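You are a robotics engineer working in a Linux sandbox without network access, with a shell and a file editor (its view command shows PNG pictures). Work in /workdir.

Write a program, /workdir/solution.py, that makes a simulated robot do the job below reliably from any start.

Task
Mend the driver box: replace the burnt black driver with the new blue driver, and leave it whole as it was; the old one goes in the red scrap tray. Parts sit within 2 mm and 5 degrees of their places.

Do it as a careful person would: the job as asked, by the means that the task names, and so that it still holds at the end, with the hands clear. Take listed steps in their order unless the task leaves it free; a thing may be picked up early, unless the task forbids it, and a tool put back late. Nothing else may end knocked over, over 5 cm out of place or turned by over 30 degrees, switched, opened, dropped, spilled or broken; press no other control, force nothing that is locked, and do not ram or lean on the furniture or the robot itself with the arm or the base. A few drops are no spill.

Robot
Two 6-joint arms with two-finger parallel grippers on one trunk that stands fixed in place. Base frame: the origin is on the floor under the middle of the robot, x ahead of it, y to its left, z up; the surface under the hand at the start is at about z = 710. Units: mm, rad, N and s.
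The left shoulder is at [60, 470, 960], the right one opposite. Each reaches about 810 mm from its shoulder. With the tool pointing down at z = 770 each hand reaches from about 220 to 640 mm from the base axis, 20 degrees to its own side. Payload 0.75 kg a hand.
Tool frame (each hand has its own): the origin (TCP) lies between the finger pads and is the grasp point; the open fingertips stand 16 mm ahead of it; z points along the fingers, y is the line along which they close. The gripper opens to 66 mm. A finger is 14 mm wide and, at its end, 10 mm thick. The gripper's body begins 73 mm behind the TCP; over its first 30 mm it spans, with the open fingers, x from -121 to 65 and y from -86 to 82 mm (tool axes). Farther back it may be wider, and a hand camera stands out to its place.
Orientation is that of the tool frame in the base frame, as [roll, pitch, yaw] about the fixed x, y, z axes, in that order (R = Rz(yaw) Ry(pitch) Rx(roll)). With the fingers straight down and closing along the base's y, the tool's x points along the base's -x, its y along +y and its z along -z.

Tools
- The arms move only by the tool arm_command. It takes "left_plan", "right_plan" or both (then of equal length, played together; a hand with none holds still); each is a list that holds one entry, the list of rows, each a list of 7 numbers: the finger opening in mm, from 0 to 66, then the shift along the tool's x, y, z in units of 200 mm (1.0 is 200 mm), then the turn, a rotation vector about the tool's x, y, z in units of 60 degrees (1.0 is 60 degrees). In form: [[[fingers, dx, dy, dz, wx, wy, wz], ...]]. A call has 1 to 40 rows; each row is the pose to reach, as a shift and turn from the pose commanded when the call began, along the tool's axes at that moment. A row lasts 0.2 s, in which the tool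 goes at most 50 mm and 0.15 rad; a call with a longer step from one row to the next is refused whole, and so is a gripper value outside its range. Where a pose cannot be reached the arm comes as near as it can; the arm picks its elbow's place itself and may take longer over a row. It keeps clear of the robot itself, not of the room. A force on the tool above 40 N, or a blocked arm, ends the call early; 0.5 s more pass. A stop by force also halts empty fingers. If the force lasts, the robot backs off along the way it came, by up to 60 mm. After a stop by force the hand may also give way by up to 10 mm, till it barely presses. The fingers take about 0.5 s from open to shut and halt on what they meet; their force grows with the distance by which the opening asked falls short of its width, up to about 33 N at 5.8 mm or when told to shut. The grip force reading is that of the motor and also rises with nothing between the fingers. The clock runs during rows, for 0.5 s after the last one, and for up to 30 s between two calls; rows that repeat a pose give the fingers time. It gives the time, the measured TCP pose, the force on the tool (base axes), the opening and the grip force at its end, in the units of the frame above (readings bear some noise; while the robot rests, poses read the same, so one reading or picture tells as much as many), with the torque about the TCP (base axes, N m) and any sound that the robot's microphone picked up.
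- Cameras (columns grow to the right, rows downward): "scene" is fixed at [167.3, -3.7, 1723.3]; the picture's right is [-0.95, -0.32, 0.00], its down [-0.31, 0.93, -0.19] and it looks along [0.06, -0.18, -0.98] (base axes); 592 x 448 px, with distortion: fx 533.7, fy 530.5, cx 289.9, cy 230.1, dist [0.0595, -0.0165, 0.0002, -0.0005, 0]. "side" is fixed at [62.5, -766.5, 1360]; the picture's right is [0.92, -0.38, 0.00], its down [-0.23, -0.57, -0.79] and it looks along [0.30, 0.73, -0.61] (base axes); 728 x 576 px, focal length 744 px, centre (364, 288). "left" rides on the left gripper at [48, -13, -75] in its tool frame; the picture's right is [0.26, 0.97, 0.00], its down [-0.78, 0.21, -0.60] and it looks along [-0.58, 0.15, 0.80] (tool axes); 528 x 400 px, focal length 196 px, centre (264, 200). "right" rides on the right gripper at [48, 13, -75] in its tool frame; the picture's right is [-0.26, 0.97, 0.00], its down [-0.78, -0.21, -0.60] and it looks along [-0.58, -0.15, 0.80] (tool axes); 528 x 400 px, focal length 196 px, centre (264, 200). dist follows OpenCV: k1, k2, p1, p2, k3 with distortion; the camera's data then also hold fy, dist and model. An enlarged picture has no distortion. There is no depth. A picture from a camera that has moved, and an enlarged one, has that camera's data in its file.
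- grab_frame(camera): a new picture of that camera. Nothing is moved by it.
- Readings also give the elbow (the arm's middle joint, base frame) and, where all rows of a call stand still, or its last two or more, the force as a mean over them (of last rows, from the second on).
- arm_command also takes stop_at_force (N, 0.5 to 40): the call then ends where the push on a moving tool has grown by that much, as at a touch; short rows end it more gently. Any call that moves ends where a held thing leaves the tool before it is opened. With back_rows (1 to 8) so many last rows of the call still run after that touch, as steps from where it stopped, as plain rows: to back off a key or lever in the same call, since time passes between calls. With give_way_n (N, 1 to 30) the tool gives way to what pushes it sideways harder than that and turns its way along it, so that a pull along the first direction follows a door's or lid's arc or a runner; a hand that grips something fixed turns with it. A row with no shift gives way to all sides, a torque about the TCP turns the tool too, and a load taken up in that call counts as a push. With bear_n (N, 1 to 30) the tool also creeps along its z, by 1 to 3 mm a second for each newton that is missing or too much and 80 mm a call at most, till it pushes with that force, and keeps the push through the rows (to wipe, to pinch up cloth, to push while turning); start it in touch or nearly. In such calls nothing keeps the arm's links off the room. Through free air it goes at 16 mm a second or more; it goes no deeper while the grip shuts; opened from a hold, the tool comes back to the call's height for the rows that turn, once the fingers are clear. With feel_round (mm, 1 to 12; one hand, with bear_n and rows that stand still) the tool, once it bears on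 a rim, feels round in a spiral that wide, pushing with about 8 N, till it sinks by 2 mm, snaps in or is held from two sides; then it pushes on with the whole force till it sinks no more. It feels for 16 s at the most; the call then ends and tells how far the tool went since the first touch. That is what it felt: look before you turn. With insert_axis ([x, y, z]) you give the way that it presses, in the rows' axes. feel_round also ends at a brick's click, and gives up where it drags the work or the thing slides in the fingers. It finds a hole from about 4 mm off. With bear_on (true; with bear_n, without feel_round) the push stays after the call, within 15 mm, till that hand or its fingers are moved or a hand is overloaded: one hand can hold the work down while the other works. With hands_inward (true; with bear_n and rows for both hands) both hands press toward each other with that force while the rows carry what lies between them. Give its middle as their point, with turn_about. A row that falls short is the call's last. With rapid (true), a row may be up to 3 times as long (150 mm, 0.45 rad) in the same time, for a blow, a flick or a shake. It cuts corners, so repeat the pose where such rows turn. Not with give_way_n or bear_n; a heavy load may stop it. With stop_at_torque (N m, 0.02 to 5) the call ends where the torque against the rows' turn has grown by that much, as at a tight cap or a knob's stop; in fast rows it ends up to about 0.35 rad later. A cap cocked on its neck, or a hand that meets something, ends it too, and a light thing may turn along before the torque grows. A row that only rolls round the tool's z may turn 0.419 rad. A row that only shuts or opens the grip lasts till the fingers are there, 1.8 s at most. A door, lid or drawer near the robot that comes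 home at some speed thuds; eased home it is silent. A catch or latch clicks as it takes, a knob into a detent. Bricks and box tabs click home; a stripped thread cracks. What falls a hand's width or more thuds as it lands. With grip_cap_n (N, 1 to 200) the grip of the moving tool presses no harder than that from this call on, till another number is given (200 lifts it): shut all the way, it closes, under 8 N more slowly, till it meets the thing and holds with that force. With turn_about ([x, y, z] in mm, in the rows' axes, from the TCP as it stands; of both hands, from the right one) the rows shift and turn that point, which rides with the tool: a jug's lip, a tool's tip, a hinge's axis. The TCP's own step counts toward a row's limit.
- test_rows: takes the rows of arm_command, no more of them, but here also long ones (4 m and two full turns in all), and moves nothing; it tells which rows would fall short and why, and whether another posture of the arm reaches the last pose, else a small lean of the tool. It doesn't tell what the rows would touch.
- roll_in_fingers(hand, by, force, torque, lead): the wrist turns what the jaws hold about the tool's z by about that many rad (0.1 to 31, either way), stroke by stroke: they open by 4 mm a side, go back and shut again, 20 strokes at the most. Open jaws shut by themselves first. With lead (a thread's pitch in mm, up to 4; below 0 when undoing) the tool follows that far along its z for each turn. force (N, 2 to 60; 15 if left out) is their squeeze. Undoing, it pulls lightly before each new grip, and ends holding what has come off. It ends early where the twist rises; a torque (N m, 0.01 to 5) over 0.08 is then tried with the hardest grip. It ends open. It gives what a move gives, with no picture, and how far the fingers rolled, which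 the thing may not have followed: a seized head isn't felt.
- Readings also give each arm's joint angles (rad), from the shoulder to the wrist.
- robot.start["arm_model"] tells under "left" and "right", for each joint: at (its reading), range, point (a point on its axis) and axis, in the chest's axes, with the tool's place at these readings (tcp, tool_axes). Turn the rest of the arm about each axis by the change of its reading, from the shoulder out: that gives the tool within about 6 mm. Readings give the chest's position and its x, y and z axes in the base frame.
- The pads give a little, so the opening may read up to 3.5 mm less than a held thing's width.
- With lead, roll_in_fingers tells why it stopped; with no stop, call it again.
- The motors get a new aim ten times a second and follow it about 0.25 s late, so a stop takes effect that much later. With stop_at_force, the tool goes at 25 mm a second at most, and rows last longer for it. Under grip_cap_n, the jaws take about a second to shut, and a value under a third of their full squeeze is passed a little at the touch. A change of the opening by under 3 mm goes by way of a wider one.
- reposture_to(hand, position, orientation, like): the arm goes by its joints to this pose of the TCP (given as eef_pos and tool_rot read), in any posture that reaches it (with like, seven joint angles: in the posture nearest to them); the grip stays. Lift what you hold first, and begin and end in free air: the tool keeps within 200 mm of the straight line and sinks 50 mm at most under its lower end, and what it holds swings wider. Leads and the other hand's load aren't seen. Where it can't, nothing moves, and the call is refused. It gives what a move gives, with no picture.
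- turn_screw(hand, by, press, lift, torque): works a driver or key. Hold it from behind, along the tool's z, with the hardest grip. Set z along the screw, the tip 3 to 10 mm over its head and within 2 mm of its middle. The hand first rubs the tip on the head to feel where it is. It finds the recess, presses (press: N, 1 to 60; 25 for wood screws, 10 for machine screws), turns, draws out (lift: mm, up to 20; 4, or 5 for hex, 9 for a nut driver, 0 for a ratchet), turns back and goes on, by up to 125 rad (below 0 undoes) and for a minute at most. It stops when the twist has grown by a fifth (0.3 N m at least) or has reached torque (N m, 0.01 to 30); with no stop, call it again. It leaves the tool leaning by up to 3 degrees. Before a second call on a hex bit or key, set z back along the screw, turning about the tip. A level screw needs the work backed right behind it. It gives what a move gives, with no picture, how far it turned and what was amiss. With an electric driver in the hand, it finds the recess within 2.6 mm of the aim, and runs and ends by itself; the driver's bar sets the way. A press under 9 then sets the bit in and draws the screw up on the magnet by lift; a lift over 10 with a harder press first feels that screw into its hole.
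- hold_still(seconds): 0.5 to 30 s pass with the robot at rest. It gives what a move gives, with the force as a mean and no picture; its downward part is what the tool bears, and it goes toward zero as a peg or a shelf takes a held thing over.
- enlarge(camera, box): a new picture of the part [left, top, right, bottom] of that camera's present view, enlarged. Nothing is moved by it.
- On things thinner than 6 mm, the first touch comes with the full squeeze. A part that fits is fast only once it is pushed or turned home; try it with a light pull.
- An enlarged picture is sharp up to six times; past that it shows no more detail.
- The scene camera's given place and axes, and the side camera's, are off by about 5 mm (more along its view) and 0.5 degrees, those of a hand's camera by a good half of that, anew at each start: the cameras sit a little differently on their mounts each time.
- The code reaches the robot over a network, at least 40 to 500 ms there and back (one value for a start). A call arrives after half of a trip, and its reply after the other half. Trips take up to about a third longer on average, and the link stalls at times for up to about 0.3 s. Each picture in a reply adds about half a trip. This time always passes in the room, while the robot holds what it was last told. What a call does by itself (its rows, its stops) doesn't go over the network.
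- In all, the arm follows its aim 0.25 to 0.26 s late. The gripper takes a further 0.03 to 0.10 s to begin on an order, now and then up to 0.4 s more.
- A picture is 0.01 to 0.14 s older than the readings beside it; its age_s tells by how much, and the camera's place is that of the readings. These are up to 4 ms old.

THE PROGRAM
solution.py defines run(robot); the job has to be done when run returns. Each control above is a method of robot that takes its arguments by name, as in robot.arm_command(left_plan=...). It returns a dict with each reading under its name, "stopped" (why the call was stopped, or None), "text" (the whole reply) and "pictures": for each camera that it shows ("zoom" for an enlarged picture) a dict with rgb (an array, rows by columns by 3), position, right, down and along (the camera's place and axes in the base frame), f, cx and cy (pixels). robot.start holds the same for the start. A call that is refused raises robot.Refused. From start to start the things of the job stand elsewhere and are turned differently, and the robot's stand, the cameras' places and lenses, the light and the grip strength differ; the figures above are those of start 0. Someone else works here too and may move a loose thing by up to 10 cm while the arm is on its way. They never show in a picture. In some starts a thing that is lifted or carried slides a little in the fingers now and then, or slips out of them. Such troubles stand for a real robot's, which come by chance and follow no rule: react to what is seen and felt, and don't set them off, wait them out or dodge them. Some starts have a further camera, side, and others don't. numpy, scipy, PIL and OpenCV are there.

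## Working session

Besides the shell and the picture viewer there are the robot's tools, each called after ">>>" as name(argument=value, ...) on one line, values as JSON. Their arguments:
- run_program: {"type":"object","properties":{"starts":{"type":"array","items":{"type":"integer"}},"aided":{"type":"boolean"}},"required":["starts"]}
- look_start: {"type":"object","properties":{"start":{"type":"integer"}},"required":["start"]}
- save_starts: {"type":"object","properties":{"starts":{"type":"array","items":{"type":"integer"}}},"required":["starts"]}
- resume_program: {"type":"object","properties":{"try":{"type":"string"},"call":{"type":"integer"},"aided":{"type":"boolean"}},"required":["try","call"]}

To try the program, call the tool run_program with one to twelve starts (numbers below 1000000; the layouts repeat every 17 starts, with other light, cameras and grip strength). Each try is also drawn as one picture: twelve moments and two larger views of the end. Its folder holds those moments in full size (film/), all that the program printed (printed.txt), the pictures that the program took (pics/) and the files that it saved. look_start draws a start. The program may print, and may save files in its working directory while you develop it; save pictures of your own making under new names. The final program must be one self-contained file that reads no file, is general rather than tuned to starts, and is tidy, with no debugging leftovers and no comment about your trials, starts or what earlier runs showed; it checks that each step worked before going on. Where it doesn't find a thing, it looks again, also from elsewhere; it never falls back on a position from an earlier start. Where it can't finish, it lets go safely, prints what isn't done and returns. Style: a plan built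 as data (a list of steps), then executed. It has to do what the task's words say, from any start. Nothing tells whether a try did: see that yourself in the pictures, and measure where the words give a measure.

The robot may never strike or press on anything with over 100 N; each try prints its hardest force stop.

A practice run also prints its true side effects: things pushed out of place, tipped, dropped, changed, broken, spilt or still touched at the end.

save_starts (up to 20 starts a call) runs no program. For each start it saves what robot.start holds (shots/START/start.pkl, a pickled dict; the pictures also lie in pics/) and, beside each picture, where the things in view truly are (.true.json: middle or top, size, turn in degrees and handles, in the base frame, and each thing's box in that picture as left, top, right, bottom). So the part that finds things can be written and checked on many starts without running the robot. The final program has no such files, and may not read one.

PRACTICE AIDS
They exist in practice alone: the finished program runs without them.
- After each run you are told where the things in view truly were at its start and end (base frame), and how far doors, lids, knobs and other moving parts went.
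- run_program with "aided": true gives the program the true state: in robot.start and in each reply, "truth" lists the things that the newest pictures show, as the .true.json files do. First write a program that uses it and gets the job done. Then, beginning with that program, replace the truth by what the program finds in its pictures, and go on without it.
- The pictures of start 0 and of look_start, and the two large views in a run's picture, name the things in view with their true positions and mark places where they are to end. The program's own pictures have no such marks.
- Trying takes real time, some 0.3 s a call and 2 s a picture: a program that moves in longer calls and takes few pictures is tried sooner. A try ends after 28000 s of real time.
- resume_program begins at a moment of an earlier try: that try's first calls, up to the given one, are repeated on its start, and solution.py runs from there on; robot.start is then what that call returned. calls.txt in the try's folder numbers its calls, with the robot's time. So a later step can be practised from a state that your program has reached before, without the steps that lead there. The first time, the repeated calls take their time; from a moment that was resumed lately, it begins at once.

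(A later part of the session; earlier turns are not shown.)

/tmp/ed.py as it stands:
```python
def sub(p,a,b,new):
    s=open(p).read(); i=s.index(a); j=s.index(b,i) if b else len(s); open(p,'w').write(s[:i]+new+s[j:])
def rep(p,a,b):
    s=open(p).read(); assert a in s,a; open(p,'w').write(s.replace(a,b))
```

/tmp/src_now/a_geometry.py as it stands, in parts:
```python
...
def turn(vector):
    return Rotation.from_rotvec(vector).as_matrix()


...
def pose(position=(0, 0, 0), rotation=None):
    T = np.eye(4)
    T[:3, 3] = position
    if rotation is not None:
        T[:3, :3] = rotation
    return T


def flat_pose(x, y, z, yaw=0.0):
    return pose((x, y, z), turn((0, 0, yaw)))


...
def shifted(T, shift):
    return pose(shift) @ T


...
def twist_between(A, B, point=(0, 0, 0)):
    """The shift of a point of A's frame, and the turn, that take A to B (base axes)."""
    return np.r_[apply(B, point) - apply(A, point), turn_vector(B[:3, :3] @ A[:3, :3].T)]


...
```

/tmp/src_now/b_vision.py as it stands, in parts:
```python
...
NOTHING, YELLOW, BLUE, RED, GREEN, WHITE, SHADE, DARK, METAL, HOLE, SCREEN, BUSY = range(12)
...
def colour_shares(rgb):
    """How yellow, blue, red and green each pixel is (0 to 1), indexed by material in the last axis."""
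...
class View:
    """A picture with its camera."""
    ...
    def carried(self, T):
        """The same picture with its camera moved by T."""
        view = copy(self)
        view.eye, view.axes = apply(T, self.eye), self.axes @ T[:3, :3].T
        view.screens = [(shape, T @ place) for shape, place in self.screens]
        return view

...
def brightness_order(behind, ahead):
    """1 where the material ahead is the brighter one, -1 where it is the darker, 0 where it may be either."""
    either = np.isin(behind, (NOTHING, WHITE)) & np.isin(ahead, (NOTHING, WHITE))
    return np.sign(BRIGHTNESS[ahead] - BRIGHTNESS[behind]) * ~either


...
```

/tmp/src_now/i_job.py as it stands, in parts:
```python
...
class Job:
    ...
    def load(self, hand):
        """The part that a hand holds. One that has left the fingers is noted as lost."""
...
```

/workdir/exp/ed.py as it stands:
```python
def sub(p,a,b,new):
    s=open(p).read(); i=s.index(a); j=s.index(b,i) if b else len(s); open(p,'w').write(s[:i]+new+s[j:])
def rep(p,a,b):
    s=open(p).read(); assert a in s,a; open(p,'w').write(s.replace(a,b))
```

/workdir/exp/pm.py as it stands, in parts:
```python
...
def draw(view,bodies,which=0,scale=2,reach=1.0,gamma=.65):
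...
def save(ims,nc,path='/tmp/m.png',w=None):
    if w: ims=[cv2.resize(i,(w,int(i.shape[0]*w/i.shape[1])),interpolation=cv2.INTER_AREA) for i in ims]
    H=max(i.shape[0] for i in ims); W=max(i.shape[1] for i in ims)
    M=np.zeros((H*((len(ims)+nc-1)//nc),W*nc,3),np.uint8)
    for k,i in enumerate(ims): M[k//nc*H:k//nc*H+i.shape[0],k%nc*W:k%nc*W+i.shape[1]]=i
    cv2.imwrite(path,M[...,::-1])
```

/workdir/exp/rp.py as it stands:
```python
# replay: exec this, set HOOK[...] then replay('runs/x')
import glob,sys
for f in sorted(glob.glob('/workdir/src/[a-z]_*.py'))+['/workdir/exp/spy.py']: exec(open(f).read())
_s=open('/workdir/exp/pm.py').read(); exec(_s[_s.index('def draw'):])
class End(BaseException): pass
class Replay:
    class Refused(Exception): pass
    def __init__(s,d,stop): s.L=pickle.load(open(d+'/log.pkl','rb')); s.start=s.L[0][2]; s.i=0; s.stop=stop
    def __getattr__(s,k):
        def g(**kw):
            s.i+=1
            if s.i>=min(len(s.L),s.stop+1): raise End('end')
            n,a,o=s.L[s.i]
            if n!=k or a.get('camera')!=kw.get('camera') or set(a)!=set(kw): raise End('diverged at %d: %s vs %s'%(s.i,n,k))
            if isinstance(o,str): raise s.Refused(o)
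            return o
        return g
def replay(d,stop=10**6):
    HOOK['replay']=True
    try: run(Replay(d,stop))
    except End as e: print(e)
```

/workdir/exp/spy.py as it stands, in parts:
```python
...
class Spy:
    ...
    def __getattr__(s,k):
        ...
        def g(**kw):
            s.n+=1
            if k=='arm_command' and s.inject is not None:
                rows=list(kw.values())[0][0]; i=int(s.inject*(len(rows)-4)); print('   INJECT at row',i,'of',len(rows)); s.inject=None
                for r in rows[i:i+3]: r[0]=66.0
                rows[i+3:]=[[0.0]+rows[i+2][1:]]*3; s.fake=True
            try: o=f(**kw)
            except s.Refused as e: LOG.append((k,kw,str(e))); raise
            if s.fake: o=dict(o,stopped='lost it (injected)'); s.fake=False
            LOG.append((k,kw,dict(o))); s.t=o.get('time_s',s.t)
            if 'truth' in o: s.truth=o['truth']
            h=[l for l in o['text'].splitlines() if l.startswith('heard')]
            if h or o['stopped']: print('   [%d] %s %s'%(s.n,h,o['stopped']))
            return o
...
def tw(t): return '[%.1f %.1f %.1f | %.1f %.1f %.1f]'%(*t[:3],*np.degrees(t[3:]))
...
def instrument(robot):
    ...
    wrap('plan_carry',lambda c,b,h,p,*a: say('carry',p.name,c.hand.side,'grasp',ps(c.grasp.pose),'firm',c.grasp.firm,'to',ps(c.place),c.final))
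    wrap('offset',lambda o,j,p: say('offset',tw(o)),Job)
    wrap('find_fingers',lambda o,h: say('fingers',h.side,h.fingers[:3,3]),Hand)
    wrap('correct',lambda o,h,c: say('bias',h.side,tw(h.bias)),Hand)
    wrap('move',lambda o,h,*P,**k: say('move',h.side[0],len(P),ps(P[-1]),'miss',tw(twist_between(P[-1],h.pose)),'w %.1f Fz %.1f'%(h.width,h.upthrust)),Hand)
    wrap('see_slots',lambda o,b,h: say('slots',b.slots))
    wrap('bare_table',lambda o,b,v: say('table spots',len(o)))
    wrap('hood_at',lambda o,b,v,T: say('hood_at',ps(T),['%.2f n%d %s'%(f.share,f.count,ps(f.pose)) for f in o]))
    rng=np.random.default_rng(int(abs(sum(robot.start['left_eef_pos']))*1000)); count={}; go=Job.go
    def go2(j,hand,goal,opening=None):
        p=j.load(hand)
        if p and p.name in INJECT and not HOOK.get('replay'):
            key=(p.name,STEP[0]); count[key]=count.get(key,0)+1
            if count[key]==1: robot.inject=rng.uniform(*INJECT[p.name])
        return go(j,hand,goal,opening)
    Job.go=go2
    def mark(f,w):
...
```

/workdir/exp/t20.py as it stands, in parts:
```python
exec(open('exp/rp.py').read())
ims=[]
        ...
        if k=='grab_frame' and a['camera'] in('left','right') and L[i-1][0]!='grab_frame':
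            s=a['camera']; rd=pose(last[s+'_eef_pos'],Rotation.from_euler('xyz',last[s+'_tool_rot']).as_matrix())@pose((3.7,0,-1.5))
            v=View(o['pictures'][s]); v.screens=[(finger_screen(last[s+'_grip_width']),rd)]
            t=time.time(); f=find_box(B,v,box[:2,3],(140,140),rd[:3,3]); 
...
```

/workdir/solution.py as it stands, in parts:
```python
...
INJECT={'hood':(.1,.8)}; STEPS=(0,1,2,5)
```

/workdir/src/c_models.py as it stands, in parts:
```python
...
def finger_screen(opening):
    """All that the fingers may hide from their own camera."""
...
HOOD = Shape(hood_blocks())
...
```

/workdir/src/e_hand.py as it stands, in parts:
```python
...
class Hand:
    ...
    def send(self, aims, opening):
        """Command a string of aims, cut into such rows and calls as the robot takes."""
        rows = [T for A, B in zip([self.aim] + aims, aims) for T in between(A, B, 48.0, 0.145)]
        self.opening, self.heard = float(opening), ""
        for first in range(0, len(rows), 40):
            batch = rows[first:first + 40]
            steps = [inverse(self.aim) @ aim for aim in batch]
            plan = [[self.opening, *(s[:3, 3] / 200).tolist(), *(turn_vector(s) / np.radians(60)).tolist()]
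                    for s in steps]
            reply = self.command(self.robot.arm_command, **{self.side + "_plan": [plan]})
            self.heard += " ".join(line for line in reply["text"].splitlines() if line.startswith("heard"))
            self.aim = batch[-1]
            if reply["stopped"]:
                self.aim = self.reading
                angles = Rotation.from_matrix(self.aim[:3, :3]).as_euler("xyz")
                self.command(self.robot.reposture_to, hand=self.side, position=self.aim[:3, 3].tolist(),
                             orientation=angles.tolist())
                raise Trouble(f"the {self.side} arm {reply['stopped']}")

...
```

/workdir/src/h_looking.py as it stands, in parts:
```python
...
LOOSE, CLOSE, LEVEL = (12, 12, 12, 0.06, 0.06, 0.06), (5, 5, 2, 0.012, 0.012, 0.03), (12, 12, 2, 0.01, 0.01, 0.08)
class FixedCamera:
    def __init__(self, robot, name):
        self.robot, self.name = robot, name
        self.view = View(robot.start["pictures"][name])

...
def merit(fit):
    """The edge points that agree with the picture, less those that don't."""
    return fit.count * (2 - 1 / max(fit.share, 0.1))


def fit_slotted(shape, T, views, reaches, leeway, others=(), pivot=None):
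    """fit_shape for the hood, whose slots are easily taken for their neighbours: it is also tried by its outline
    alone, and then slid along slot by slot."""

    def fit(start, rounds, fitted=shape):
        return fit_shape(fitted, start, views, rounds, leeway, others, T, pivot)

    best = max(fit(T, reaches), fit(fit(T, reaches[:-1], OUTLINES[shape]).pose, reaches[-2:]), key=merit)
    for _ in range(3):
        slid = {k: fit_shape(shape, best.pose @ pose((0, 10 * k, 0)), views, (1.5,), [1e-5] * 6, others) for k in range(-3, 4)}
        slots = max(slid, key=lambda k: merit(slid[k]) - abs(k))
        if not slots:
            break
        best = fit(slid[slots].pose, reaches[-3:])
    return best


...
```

>>> run_program(starts=[24,5], aided=true)

```text
start 24: the program ran to its end; ended at 764 s after 143 calls; force stops 0; side effects: none; picture: runs/017_start24/film.png
truly, at the start (base frame, mm): blue driver middle [405.0, -3.0, 768.0], turned -90.0 degrees; blue driver middle [405.0, -41.0, 768.0], turned -90.0 degrees; blue driver middle [491.0, -83.0, 722.0], turned 146.0 degrees; blue driver middle [405.0, -117.0, 768.0], turned -90.0 degrees; white slotted hood middle [405.0, -60.0, 770.0], turned -90.0 degrees; burnt black driver middle [405.0, -79.0, 768.0], turned -90.0 degrees; red scrap tray top [355.0, -260.0, 714.0], turned -90.0 degrees; red scrap tray middle [355.0, -260.0, 722.0], turned -90.0 degrees; green spares tray middle [355.0, 130.0, 714.0], turned -90.0 degrees; stepper driver box middle [405.0, -60.0, 736.0], turned -90.0 degrees; leaflet middle [631.0, -68.0, 843.0], turned -89.0 degrees
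truly, at the end (base frame, mm): blue driver middle [405.0, -3.0, 768.0], turned -90.0 degrees; blue driver middle [405.0, -41.0, 768.0], turned -90.0 degrees; blue driver middle [491.0, -83.0, 722.0], turned 146.0 degrees; blue driver middle [405.0, -117.0, 768.0], turned -90.0 degrees; white slotted hood middle [509.0, -241.0, 740.0], turned -102.0 degrees; burnt black driver middle [405.0, -79.0, 768.0], turned -90.0 degrees; red scrap tray top [355.0, -260.0, 714.0], turned -90.0 degrees; red scrap tray middle [355.0, -260.0, 722.0], turned -90.0 degrees; green spares tray middle [355.0, 130.0, 714.0], turned -90.0 degrees; stepper driver box middle [405.0, -60.0, 736.0], turned -90.0 degrees
Fz 2.1
  136 726.9 move r 21 (352 -57 947 y180 t170) miss [-0.7 -0.4 -6.2 | -0.5 0.6 0.0] w 65.4 Fz 0.5
  137 726.9 box fit 0.96 132 [0.2 -0.0 0.2 | 0.0 -0.1 -0.0]
  137 726.9 bias right [-0.7 -5.0 -2.9 | -1.7 0.1 -1.0]
  137 726.9 pattern SCRAP_PATTERN [('0.84', '(350 -260 710 y-180 t0)')]
  137 726.9 pattern SCRAP_PATTERN [('0.60', '(345 -250 710 y-180 t0)')]
  137 726.9 pattern SCRAP_PATTERN [('0.69', '(350 -250 710 y-180 t0)')]
  137 726.9 pattern SPARES_PATTERN [('0.82', '(350 130 710 y-6 t0)')]
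  137 726.9 pattern SPARES_PATTERN [('0.57', '(350 125 710 y-174 t0)')]
  137 726.9 pattern SPARES_PATTERN [('0.60', '(350 130 710 y-6 t0)')]
  137 726.9 pattern LEAFLET_PATTERN [('0.59', '(525 -70 710 y0 t0)')]
  137 726.9 pattern LEAFLET_PATTERN [('0.37', '(535 -75 710 y3 t0)')]
  137 726.9 pattern LEAFLET_PATTERN [('0.41', '(535 -75 710 y3 t0)')]
  137 726.9 carry hood right grasp (-25 -68 18 y-45 t90) firm False to (346 -375 795 y-90 t90) False
  138 738.3 move r 33 (543 -322 796 y-134 t125) miss [0.1 1.3 -2.7 | -0.7 0.0 -0.3] w 52.8 Fz 2.0
  139 738.3 hood fit 0.65 31 [3.2 -5.2 5.8 | -0.6 -0.6 0.2]
  139 738.3 pattern HOOD_PATTERN [('0.26', '(397 -229 710 y-90 t0)'), ('0.24', '(472 -124 710 y-6 t0)'), ('0.18', '(482 -229 710 y-90 t0)')]
  139 738.3 hood_at (397 -229 710 y-90 t0) ['0.27 n24 (368 -221 714 y-88 t3)', '0.08 n19 (407 -268 739 y83 t120)', '0.22 n49 (420 -256 732 y-72 t86)', '0.25 n17 (396 -226 743 y77 t177)', '0.30 n19 (374 -246 741 y84 t92)']
  139 738.3 hood_at (472 -124 710 y-6 t0) ['0.54 n27 (450 -91 711 y-3 t2)', '0.42 n27 (476 -102 721 y-14 t27)', '0.29 n22 (461 -118 738 y-164 t95)', '0.41 n24 (496 -129 750 y170 t121)', '0.39 n35 (471 -142 750 y157 t119)']
  139 738.3 hood_at (507 -244 710 y-13 t0) ['0.36 n15 (546 -226 731 y-72 t88)', '0.30 n11 (554 -213 750 y160 t121)', '0.14 n13 (544 -217 733 y-2 t35)', '0.27 n22 (512 -254 741 y-103 t90)', '0.31 n15 (520 -213 729 y-20 t61)']
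  139 738.3 loose hood right False (494 -241 738 y169 t128) [([509.0, -241.0, 740.0], -12.0, 128)]
trouble: the hood is not where it was
  140 753.9 move r 1 (542 -321 793 y-134 t126) miss [0.9 -0.1 -1.6 | 0.0 -0.2 0.2] w 52.8 Fz -1.4
  142 757.0 move r 1 (543 -322 826 y-134 t126) miss [-2.3 -0.3 -9.1 | 0.1 1.4 -0.1] w 60.7 Fz -3.9
  143 763.8 move r 28 (300 -340 1020 y-130 t155) miss [-0.8 -1.1 3.6 | 0.1 -0.4 0.3] w 60.7 Fz 2.1
not done: take the hood off and set it down; find the burnt driver; put the hood back
calls 143 pics 74 robot time 763.8 real 1176 cpu 485

start 5: the program ran to its end; ended at 482 s after 173 calls; force stops 0; side effects: none; picture: runs/017_start5/film.png
truly, at the start (base frame, mm): blue driver middle [405.0, -3.0, 768.0], turned -90.0 degrees; blue driver middle [405.0, -41.0, 768.0], turned -90.0 degrees; blue driver middle [448.0, 95.0, 722.0], turned 3.0 degrees; blue driver middle [405.0, -117.0, 768.0], turned -90.0 degrees; white slotted hood middle [405.0, -60.0, 770.0], turned -90.0 degrees; burnt black driver middle [405.0, -79.0, 768.0], turned -90.0 degrees; red scrap tray top [355.0, -260.0, 714.0], turned -90.0 degrees; red scrap tray middle [355.0, -260.0, 722.0], turned -90.0 degrees; stepper driver box middle [405.0, -60.0, 736.0], turned -90.0 degrees; green spares tray middle [355.0, 130.0, 714.0], turned -90.0 degrees; leaflet middle [710.0, -147.0, 843.0], turned -86.0 degrees
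truly, at the end (base frame, mm): blue driver middle [405.0, -3.0, 768.0], turned -90.0 degrees; blue driver middle [405.0, -41.0, 768.0], turned -89.0 degrees; blue driver middle [448.0, 95.0, 722.0], turned 3.0 degrees; blue driver middle [405.0, -117.0, 768.0], turned -90.0 degrees; white slotted hood middle [405.0, -60.0, 770.0], turned -90.0 degrees; burnt black driver middle [405.0, -79.0, 768.0], turned -90.0 degrees; red scrap tray top [355.0, -260.0, 714.0], turned -90.0 degrees; stepper driver box middle [405.0, -60.0, 736.0], turned -90.0 degrees; red scrap tray middle [355.0, -260.0, 722.0], turned -90.0 degrees; green spares tray middle [355.0, 130.0, 714.0], turned -90.0 degrees; leaflet middle [710.0, -147.0, 843.0], turned -86.0 degrees
7 push 4 miss [0.5 0.3 4.1 | -0.2 0.2 -0.1] w 47.6 Fz -4.1
  157 459.4 push 7 miss [0.7 0.8 4.7 | -0.3 0.2 -0.1] w 47.6 Fz -7.0
  158 461.1 push 10 miss [5.3 6.6 12.9 | 1.1 -0.7 0.2] w 47.6 Fz -3.7
  159 462.7 move r 1 (407 -70 826 y90 t180) miss [-2.9 -1.9 -10.7 | -1.1 1.0 0.2] w 47.6 Fz -4.1
  160 462.7 hood fit 0.95 465 [0.2 1.2 0.9 | -0.3 -0.8 0.1]
  160 462.7 hold [0.2 1.1 1.0 | -0.3 -0.8 0.1]
  160 462.7 carry hood right grasp (0 -1 33 y90 t179) firm True to (406 -69 752 y0 t0) True
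  161 465.6 move r 4 (407 -70 830 y90 t179) miss [-2.0 -1.0 -6.4 | -0.5 0.4 0.4] w 47.6 Fz -0.2
  162 465.6 hood fit 0.96 446 [-0.0 0.0 -0.0 | 0.0 0.0 -0.0]
  162 465.6 hold [0.2 1.2 0.9 | -0.2 -0.7 0.1]
  162 465.6 box fit 0.82 73 [0.6 -1.8 0.5 | 0.1 0.1 0.2]
  162 465.6 bias right [0.5 -7.5 1.3 | -0.2 -1.0 4.4]
  162 465.6 offset [-2.7 0.6 38.0 | -0.5 0.5 0.1]
  163 468.1 move r 1 (407 -70 802 y90 t179) miss [0.3 1.2 3.0 | 0.0 -0.0 0.3] w 47.6 Fz 1.2
  164 468.1 hood fit 0.94 474 [0.2 -0.1 -0.1 | -0.1 -0.4 0.0]
  164 468.1 hold [0.4 1.1 0.9 | -0.3 -1.2 0.1]
  164 468.1 box fit 0.89 73 [-0.2 -0.1 0.3 | -0.1 0.3 -0.2]
  164 468.1 bias right [0.4 -7.5 1.0 | -0.2 -1.3 4.6]
  164 468.1 offset [1.0 0.9 19.6 | -0.0 -0.7 0.4]
  165 470.9 move r 1 (407 -70 791 y90 t179) miss [0.5 0.0 1.0 | 0.1 -0.4 0.0] w 47.6 Fz 0.9
  166 470.9 hood fit 0.95 492 [-0.2 0.1 0.1 | 0.1 0.5 -0.0]
  166 470.9 hold [0.2 1.2 1.0 | -0.2 -0.7 0.1]
  166 470.9 box fit 0.82 111 [0.3 -0.1 -1.8 | -0.1 -0.0 0.1]
  166 470.9 bias right [0.1 -7.4 2.8 | -0.1 -1.3 4.5]
  166 470.9 offset [0.5 -0.1 9.0 | 0.2 0.3 -0.1]
   [167] ['heard: snap'] None
  167 475.2 push -8 miss [-1.7 0.6 0.8 | 0.4 -0.1 -0.1] w 47.6 Fz 17.5
  168 476.3 move r 1 (405 -70 786 y90 t179) miss [-0.2 0.2 -0.1 | -0.1 -0.0 0.1] w 47.6 Fz 2.6
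  169 476.3 hood fit 0.94 486 [0.4 -0.1 0.3 | -0.2 -0.8 -0.1]
  169 476.3 hold [0.6 1.1 1.3 | -0.5 -1.5 -0.0]
  169 476.3 box fit 0.90 124 [-0.4 0.4 0.1 | 0.1 -0.4 0.0]
  169 476.3 bias right [0.7 -7.8 2.8 | -0.1 -0.8 4.5]
  169 476.3 offset [-0.3 0.3 0.8 | -0.0 -0.4 -0.2]
  170 478.5 move r 1 (406 -70 785 y90 t179) miss [-0.5 -0.1 0.2 | 0.0 -0.2 0.1] w 47.6 Fz -1.2
  172 482.1 move r 1 (406 -70 831 y90 t179) miss [-1.0 -1.4 -7.2 | -1.0 0.7 0.1] w 65.9 Fz -2.8
  173 482.1 box fit 0.74 116 [0.6 -0.5 -0.2 | -0.1 0.8 0.1]
  173 482.1 bias right [-0.9 -7.4 2.9 | -0.1 -1.6 4.4]
  173 482.1 hood fit 0.92 403 [-1.0 0.5 1.3 | 0.1 -0.4 -0.2]
done: put the hood back
calls 173 pics 75 robot time 482.1 real 732 cpu 179
```

```bash
cd /workdir && cat > brief.sh <<'E'
#!/bin/bash
# brief.sh run [from to]: decisions and troubles only
awk -v a=${2:-0} -v b=${3:-9999} '{n=$1+0; if($1 ~ /^[0-9]+$/) last=n; if(last>=a && last<=b) print}' runs/$1/printed.txt | grep "carry\|loose\|trouble\|done\|INJECT\|heard\|calls\|lost\|left the\|drag${4:+\|$4}" | sed 's/^ *//' | cut -c1-150
E
chmod +x brief.sh; ./brief.sh 017_start24; echo; ./brief.sh 017_start5
```

```text
17  43.3 loose new driver scene True (486 -84 710 y-125 t0) [([491.0, -83.0, 722.0], 236.0, 0)]
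done: find the box, the trays and the new driver
17  43.3 carry hood right grasp (0 -1 34 y90 t175) firm True to (470 -341 710 y0 t0) True
[29] ['heard: pop'] None
31  68.4 carry hood right grasp (0 -2 33 y90 t175) firm True to (470 -341 710 y0 t0) True
INJECT at row 9 of 18
[32] [] lost it (injected)
trouble: the right arm lost it (injected)
trouble: the hood slipped out of the fingers
41  84.0 loose hood scene True (494 -241 738 y169 t128) [([509.0, -241.0, 740.0], -12.0, 128)]
47 160.4 carry hood right grasp (-27 -66 18 y120 t90) firm False to (381 -375 795 y-90 t90) False
49 172.3 loose hood right False (494 -241 738 y169 t128) [([509.0, -241.0, 740.0], -12.0, 128)]
trouble: the hood is not where it was
59 205.2 loose hood scene True (494 -241 738 y169 t128) [([509.0, -241.0, 740.0], -12.0, 128)]
65 278.0 carry hood right grasp (-25 -68 18 y-45 t90) firm False to (381 -375 795 y-90 t90) False
67 290.0 loose hood right False (494 -241 738 y169 t128) [([509.0, -241.0, 740.0], -12.0, 128)]
trouble: the hood is not where it was
77 321.9 loose hood scene True (494 -241 738 y169 t128) [([509.0, -241.0, 740.0], -12.0, 128)]
83 391.7 carry hood right grasp (-27 -66 18 y120 t90) firm False to (381 -375 795 y-90 t90) False
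85 403.1 loose hood right False (494 -241 738 y169 t128) [([509.0, -241.0, 740.0], -12.0, 128)]
trouble: the hood is not where it was
95 434.9 loose hood scene True (494 -241 738 y169 t128) [([509.0, -241.0, 740.0], -12.0, 128)]
101 503.9 carry hood right grasp (-25 -68 18 y-45 t90) firm False to (381 -375 795 y-90 t90) False
103 515.0 loose hood right False (494 -241 738 y169 t128) [([509.0, -241.0, 740.0], -12.0, 128)]
trouble: the hood is not where it was
113 540.9 loose hood scene True (494 -241 738 y169 t128) [([509.0, -241.0, 740.0], -12.0, 128)]
119 613.4 carry hood right grasp (-27 -66 18 y120 t90) firm False to (381 -375 795 y-90 t90) False
121 624.9 loose hood right False (494 -241 738 y169 t128) [([509.0, -241.0, 740.0], -12.0, 128)]
trouble: the hood is not where it was
131 656.5 loose hood scene True (494 -241 738 y169 t128) [([509.0, -241.0, 740.0], -12.0, 128)]
137 726.9 carry hood right grasp (-25 -68 18 y-45 t90) firm False to (346 -375 795 y-90 t90) False
139 738.3 loose hood right False (494 -241 738 y169 t128) [([509.0, -241.0, 740.0], -12.0, 128)]
trouble: the hood is not where it was
not done: take the hood off and set it down; find the burnt driver; put the hood back
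calls 143 pics 74 robot time 763.8 real 1176 cpu 485

18  48.4 loose new driver scene True (449 86 710 y93 t0) [([448.0, 95.0, 722.0], 93.0, 0)]
done: find the box, the trays and the new driver
18  48.4 carry hood right grasp (0 0 34 y-90 t180) firm True to (512 -209 710 y0 t0) True
[26] ['heard: pop'] None
28  69.9 carry hood right grasp (-0 -0 35 y-90 t179) firm True to (512 -209 710 y0 t0) True
INJECT at row 1 of 13
[29] [] lost it (injected)
trouble: the right arm lost it (injected)
trouble: the hood slipped out of the fingers
37  81.2 loose hood scene True (400 -71 755 y2 t11) [([394.0, -62.0, 777.0], 2.0, 11)]
trouble: the box is not where it was
41 148.3 carry hood right grasp (0 0 34 y-90 t180) firm True to (511 -209 710 y0 t0) True
44 161.9 loose hood right True (399 -70 760 y2 t11) [([394.0, -62.0, 777.0], 2.0, 11)]
46 164.0 loose hood right True (399 -70 759 y2 t11) [([394.0, -62.0, 777.0], 2.0, 11)]
54 177.3 carry hood right grasp (-0 -1 33 y-90 t179) firm True to (511 -209 710 y0 t0) True
62 191.8 loose hood right True (511 -209 710 y-0 t0) [([508.0, -200.0, 727.0], -1.0, 0)]
done: take the hood off and set it down
done: find the burnt driver
64 198.4 carry hood right grasp (0 0 34 y-90 t180) firm True to (406 -69 752 y0 t0) True
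66 204.8 loose hood right True (512 -207 710 y-0 t0) [([508.0, -200.0, 727.0], -1.0, 0)]
68 207.4 loose hood right True (511 -208 710 y-0 t0) [([508.0, -200.0, 727.0], -1.0, 0)]
73 214.7 carry hood right grasp (0 -1 34 y-90 t179) firm True to (406 -69 752 y0 t0) True
INJECT at row 1 of 13
[74] [] lost it (injected)
trouble: the right arm lost it (injected)
trouble: the hood slipped out of the fingers
82 226.0 loose hood scene True (490 -214 710 y-8 t0) [([485.0, -204.0, 727.0], -8.0, 0)]
89 316.0 carry hood right grasp (0 0 34 y-90 t180) firm True to (406 -69 752 y0 t0) True
91 325.6 loose hood right True (484 -214 710 y-8 t0) [([485.0, -204.0, 727.0], -8.0, 0)]
93 328.1 loose hood right True (485 -214 710 y-8 t0) [([485.0, -204.0, 727.0], -8.0, 0)]
98 336.2 carry hood right grasp (-0 -1 34 y-90 t179) firm True to (406 -69 752 y0 t0) True
[105] ['heard: snap'] None
trouble: the box is not where it was
trouble: the box is not where it was
117 371.8 carry hood right grasp (0 0 34 y-90 t180) firm True to (406 -69 752 y0 t0) True
120 385.8 loose hood right True (404 -69 752 y1 t0) [([405.0, -60.0, 770.0], 0.0, 0)]
122 388.2 loose hood right True (405 -69 752 y1 t0) [([405.0, -60.0, 770.0], 0.0, 0)]
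[126] ['heard: pop'] None
128 398.2 carry hood right grasp (-0 0 34 y-90 t180) firm True to (406 -69 752 y0 t0) True
[135] ['heard: snap'] None
trouble: the hood does not sit in its place
trouble: the box is not where it was
147 433.0 carry hood right grasp (0 0 34 y90 t180) firm True to (406 -69 752 y0 t0) True
150 447.2 loose hood right True (408 -71 752 y0 t0) [([405.0, -60.0, 770.0], 0.0, 0)]
152 449.5 loose hood right True (407 -70 752 y0 t0) [([405.0, -60.0, 770.0], 0.0, 0)]
[155] ['heard: pop'] None
160 462.7 carry hood right grasp (0 -1 33 y90 t179) firm True to (406 -69 752 y0 t0) True
[167] ['heard: snap'] None
done: put the hood back
calls 173 pics 75 robot time 482.1 real 732 cpu 179
```

```bash
cd /workdir && python - <<'E' | tail -3
exec(open('exp/rp.py').read())
ims=[]
def h(n,o,sh,T,v,r,l,*a,**k):
    if sh is HOOD and l[3]<.1 and n in(49,67): ims.append(draw(v[0],[(HOOD,o.pose)]))
def g(n,o,b,v,T):
    if n<42 and len(ims)<1: ims.append(draw(v,[(HOOD,max(o,key=merit).pose)]))
HOOK['fit_slotted']=h; HOOK['hood_at']=g
replay('runs/017_start24',67)
ims.append(cv2.imread(sorted(glob.glob('runs/017_start24/pics/*_side.png')+glob.glob('runs/017_start24/pics/0[45]*_left.png'))[-1])[...,::-1])
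save(ims,2,w=800)
E
```

```text
trouble: the hood is not where it was
calls 68 pics 34 robot time 290.0 real 166 cpu 171
end
```

View /tmp/m.png

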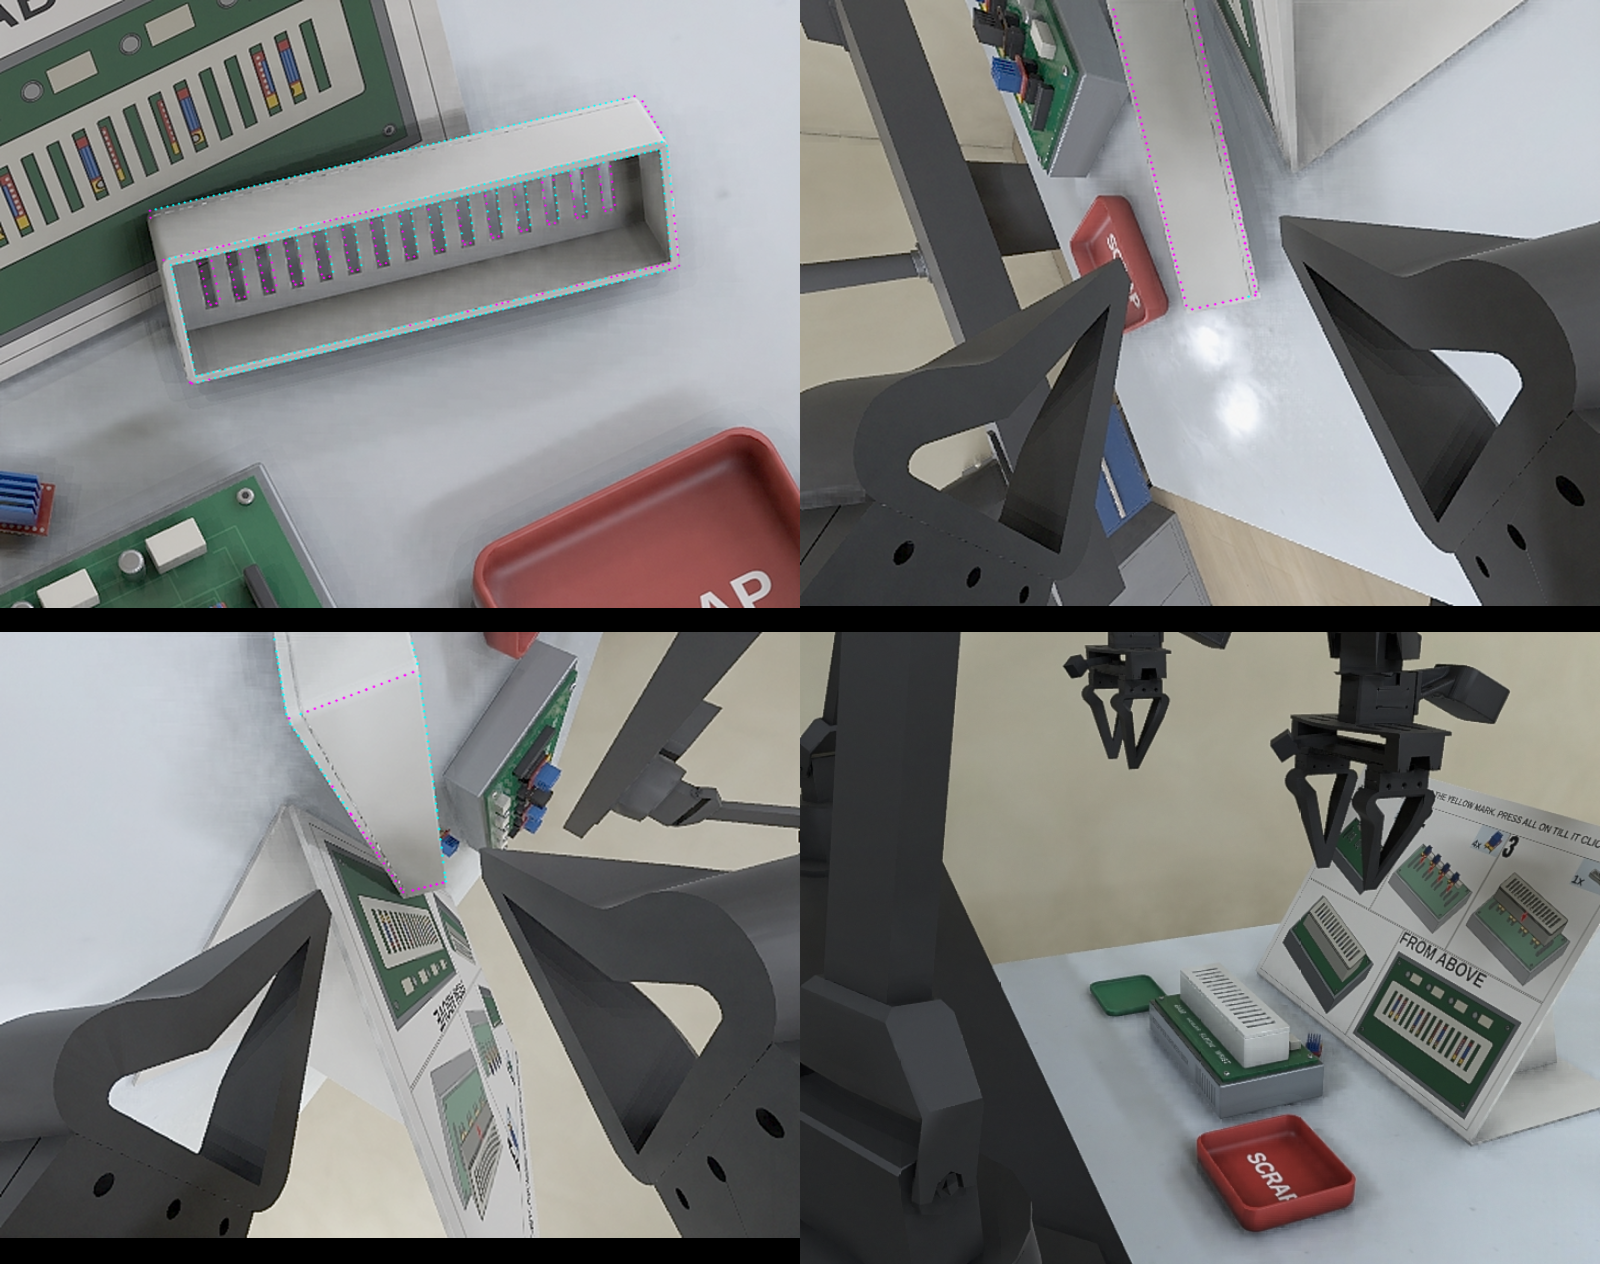

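```bash
cd /workdir && cat > exp/cap.py <<'E'
# capture arguments of hooked calls into /tmp/cap.pkl-like memory: usage cap(run,stop,name,cond)
import dill
E
python -c "import dill" 2>&1; python -c "import cloudpickle" 2>&1
cat > exp/t21.py <<'E'
exec(open('exp/rp.py').read())
L=pickle.load(open('runs/017_start24/log.pkl','rb'))
def last_read(i): return [o for k,a,o in L[:i] if k in('arm_command','reposture_to')][-1]
T0=pose((509,-241,740))@flat_pose(0,0,0,np.radians(-12))@pose(rotation=turn((0,np.radians(-128),0)))@pose((0,0,-17.5))
cases=[]
for i in (49,67,85,103,121,139):
    o=L[i][2]; r=last_read(i); s='right'
    rd=pose(r[s+'_eef_pos'],Rotation.from_euler('xyz',r[s+'_tool_rot']).as_matrix())@pose((5.5,.6,-1.5))
    v=View(o['pictures'][s]); v.screens=[(finger_screen(r[s+'_grip_width']),rd)]
    ch=shifted(pose(rd[:3,3],turn(np.radians((-1.7,.1,-.5))))@pose(-rd[:3,3]),(1,-5,-2.5)); cases.append(v.carried(ch))
def test():
    ims=[]
    for v in cases:
        f=fit_slotted(HOOD,T0,[v],(12,8,5,3,2,1),LOOSE); j=[fit_slotted(HOOD,shifted(T0,d),[v],(12,8,5,3,2,1),LOOSE) for d in((60,-70,0),(-70,-90,0))]
        print('%.2f %d'%(f.share,f.count),tw(twist_between(T0,f.pose,HOOD.middle)),'junk',['%.2f %d'%(g.share,g.count) for g in j]); ims.append(draw(v,[(HOOD,f.pose)]))
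    save(ims[:2],2,w=800)
test()
for gain,chroma in((6,1),(8,2),(12,2)):
    def edge_scores(profiles, behind, ahead):
        shares = colour_shares(profiles)
        light = np.log(profiles + 12.0)
        change = light[:, 4:] - light[:, :-4]
        rise = change.mean(-1)
        total, terms = np.zeros(rise.shape), np.zeros(len(rise))
        for material, sign in ((behind, -1), (ahead, 1)):
            tinted = (material >= YELLOW) & (material <= GREEN) & (behind != ahead)
            own = shares[np.arange(len(shares)), :, np.where(tinted, material, 0)]
            total += sign * (own[:, 4:] - own[:, :-4])
            terms += tinted
        order = brightness_order(behind, ahead)
        total += np.tanh(2.5 * order[:, None] * rise)
        terms += order != 0
        plain = terms == 0
        total[plain] = 0.6 * np.tanh(gain * np.hypot(rise,chroma*(change[...,0]-change[...,2]))[plain])
        return total / np.maximum(terms, 1)[:, None]
    print(gain,chroma); test()
E
python exp/t21.py
```

```text
Traceback (most recent call last):
  File "<string>", line 1, in <module>
    import dill
ModuleNotFoundError: No module named 'dill'
Traceback (most recent call last):
  File "<string>", line 1, in <module>
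    import cloudpickle
ModuleNotFoundError: No module named 'cloudpickle'
0.14 29 [32.9 71.8 23.4 | 0.4 2.0 -1.5] junk ['0.27 57', '0.18 72']
0.26 21 [3.9 -0.4 5.1 | -1.9 0.7 -1.2] junk ['0.26 39', '0.20 10']
0.16 31 [30.6 74.8 19.9 | -2.7 0.1 1.1] junk ['0.27 57', '0.18 83']
0.20 16 [3.8 0.9 3.5 | -3.2 0.2 -0.9] junk ['0.30 39', '0.25 28']
0.14 30 [28.7 73.0 17.7 | -2.4 1.0 0.7] junk ['0.29 55', '0.18 75']
0.15 24 [9.7 26.8 3.4 | -2.8 2.4 -0.5] junk ['0.28 39', '0.22 24']
6 1
0.14 26 [32.8 80.6 21.0 | 0.2 0.9 -1.0] junk ['0.29 62', '0.16 65']
0.38 22 [18.1 58.7 4.1 | -1.7 4.4 -0.9] junk ['0.14 27', '0.25 13']
0.20 90 [-0.8 -5.0 1.7 | -4.1 -0.1 1.6] junk ['0.25 58', '0.25 114']
0.22 17 [17.8 54.9 6.2 | -1.5 3.3 -1.0] junk ['0.11 21', '0.25 16']
0.18 37 [29.6 73.1 18.7 | -0.5 0.7 -0.8] junk ['0.28 56', '0.24 93']
0.35 18 [17.9 53.0 7.4 | -1.8 6.4 -0.9] junk ['0.11 21', '0.22 11']
8 2
0.21 42 [31.5 74.9 20.9 | 0.6 0.1 -1.4] junk ['0.29 58', '0.22 90']
0.39 28 [16.6 56.2 0.8 | -3.5 2.6 -0.6] junk ['0.15 22', '0.31 16']
0.20 96 [1.2 -5.4 4.4 | -6.3 -0.2 3.2] junk ['0.29 59', '0.16 73']
0.26 20 [16.9 56.6 2.6 | -1.8 4.2 -0.7] junk ['0.15 20', '0.28 31']
0.21 47 [31.3 72.2 21.2 | 2.6 -0.5 -3.3] junk ['0.27 58', '0.22 91']
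0.36 20 [16.3 52.1 3.0 | -2.2 5.0 -1.0] junk ['0.13 18', '0.26 29']
12 2
0.20 38 [32.9 76.3 22.2 | 2.2 -1.2 -2.6] junk ['0.31 62', '0.22 91']
0.35 22 [17.6 59.1 2.8 | -1.9 2.7 -0.8] junk ['0.19 25', '0.28 31']
0.17 40 [16.9 80.2 -0.9 | -1.0 1.6 -0.3] junk ['0.30 62', '0.17 71']
0.39 24 [17.5 58.1 4.2 | -1.4 2.9 -0.7] junk ['0.23 30', '0.26 14']
0.20 45 [30.6 72.6 20.1 | 2.7 -2.9 -3.3] junk ['0.26 55', '0.28 114']
0.34 17 [17.9 56.0 8.4 | -1.3 7.1 -0.2] junk ['0.24 30', '0.27 14']
```

View /tmp/m.png

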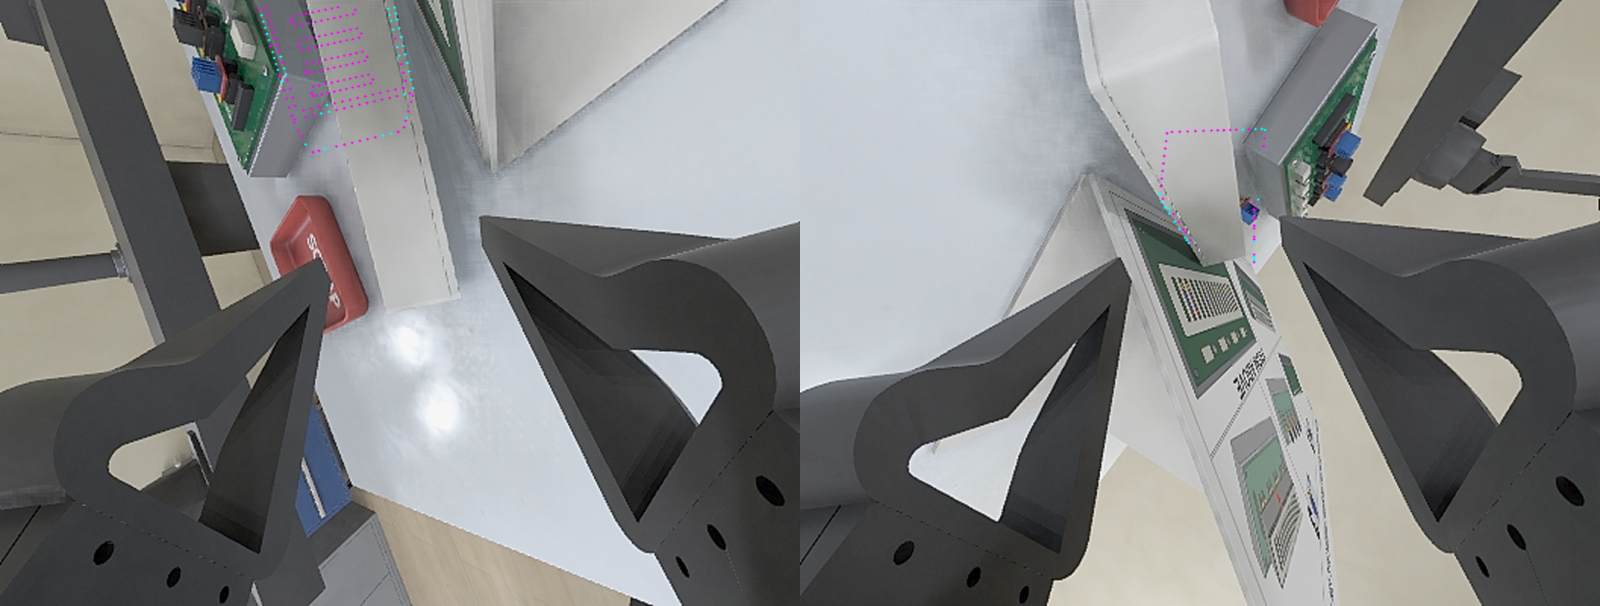

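```bash
cd /workdir && python - <<'E'
exec(open('/workdir/exp/ed.py').read())
p='src/h_looking.py'
rep(p,"        if not slots:\n","        if not slots or merit(slid[slots]) < 50:\n")
E
sed -i 's/np.radians(-128)/np.radians(128)/' exp/t21.py; python exp/t21.py
```

```text
0.32 31 [6.7 -4.0 -1.8 | -3.0 0.9 -3.2] junk ['0.04 1', '0.15 25']
0.62 60 [4.1 -18.3 2.5 | -3.8 0.2 -0.6] junk ['0.03 8', '0.34 38']
0.36 36 [6.0 -5.1 -1.3 | -3.9 1.2 -2.4] junk ['0.04 1', '0.21 34']
0.59 57 [4.4 -16.8 0.8 | -3.1 0.0 -0.8] junk ['0.14 32', '0.28 28']
0.51 30 [-4.1 -2.5 5.5 | 4.7 -1.2 3.4] junk ['0.04 1', '0.27 42']
0.60 58 [4.1 -17.5 1.6 | -3.6 0.1 -0.8] junk ['0.07 16', '0.28 33']
6 1
0.63 59 [10.5 -3.5 0.4 | -7.5 1.5 4.1] junk ['0.04 1', '0.27 42']
0.77 75 [4.2 -18.3 2.4 | -3.9 0.0 -0.6] junk ['0.21 38', '0.33 12']
0.73 73 [11.8 -6.4 2.8 | -9.0 1.3 5.2] junk ['0.07 2', '0.23 35']
0.68 66 [4.4 -16.9 0.8 | -3.2 -0.1 -0.8] junk ['0.05 16', '0.42 19']
0.52 30 [2.7 -5.0 -4.2 | -3.5 1.0 -2.6] junk ['0.04 1', '0.24 52']
0.74 72 [4.2 -17.5 1.6 | -3.7 -0.1 -0.7] junk ['0.05 12', '0.39 27']
8 2
0.67 63 [11.5 -3.2 1.3 | -9.3 1.5 5.5] junk ['0.04 1', '0.25 35']
0.79 77 [4.2 -18.3 2.4 | -3.9 -0.1 -0.6] junk ['0.21 30', '0.31 12']
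0.73 74 [11.9 -6.9 3.2 | -9.7 1.5 5.8] junk ['0.03 1', '0.31 52']
0.69 67 [4.4 -16.8 0.8 | -3.2 -0.1 -0.7] junk ['0.07 19', '0.40 18']
0.70 59 [8.6 -2.6 -1.8 | -5.5 1.5 2.9] junk ['0.07 2', '0.22 23']
0.79 77 [4.2 -17.4 1.5 | -3.7 -0.2 -0.7] junk ['0.13 24', '0.23 9']
12 2
0.66 63 [11.2 -4.4 1.5 | -9.3 1.7 5.4] junk ['0.20 5', '0.36 45']
0.81 79 [4.2 -18.3 2.4 | -3.9 -0.1 -0.6] junk ['0.18 36', '0.23 10']
0.72 66 [16.9 -5.9 10.6 | -4.6 1.6 2.1] junk ['0.26 8', '0.34 44']
0.72 70 [4.4 -16.8 0.8 | -3.3 -0.2 -0.7] junk ['0.21 36', '0.40 16']
0.49 28 [2.1 -5.0 -3.4 | -4.6 1.4 -2.9] junk ['0.17 5', '0.27 43']
0.79 77 [4.2 -17.4 1.5 | -3.7 -0.2 -0.7] junk ['0.18 33', '0.40 18']
```

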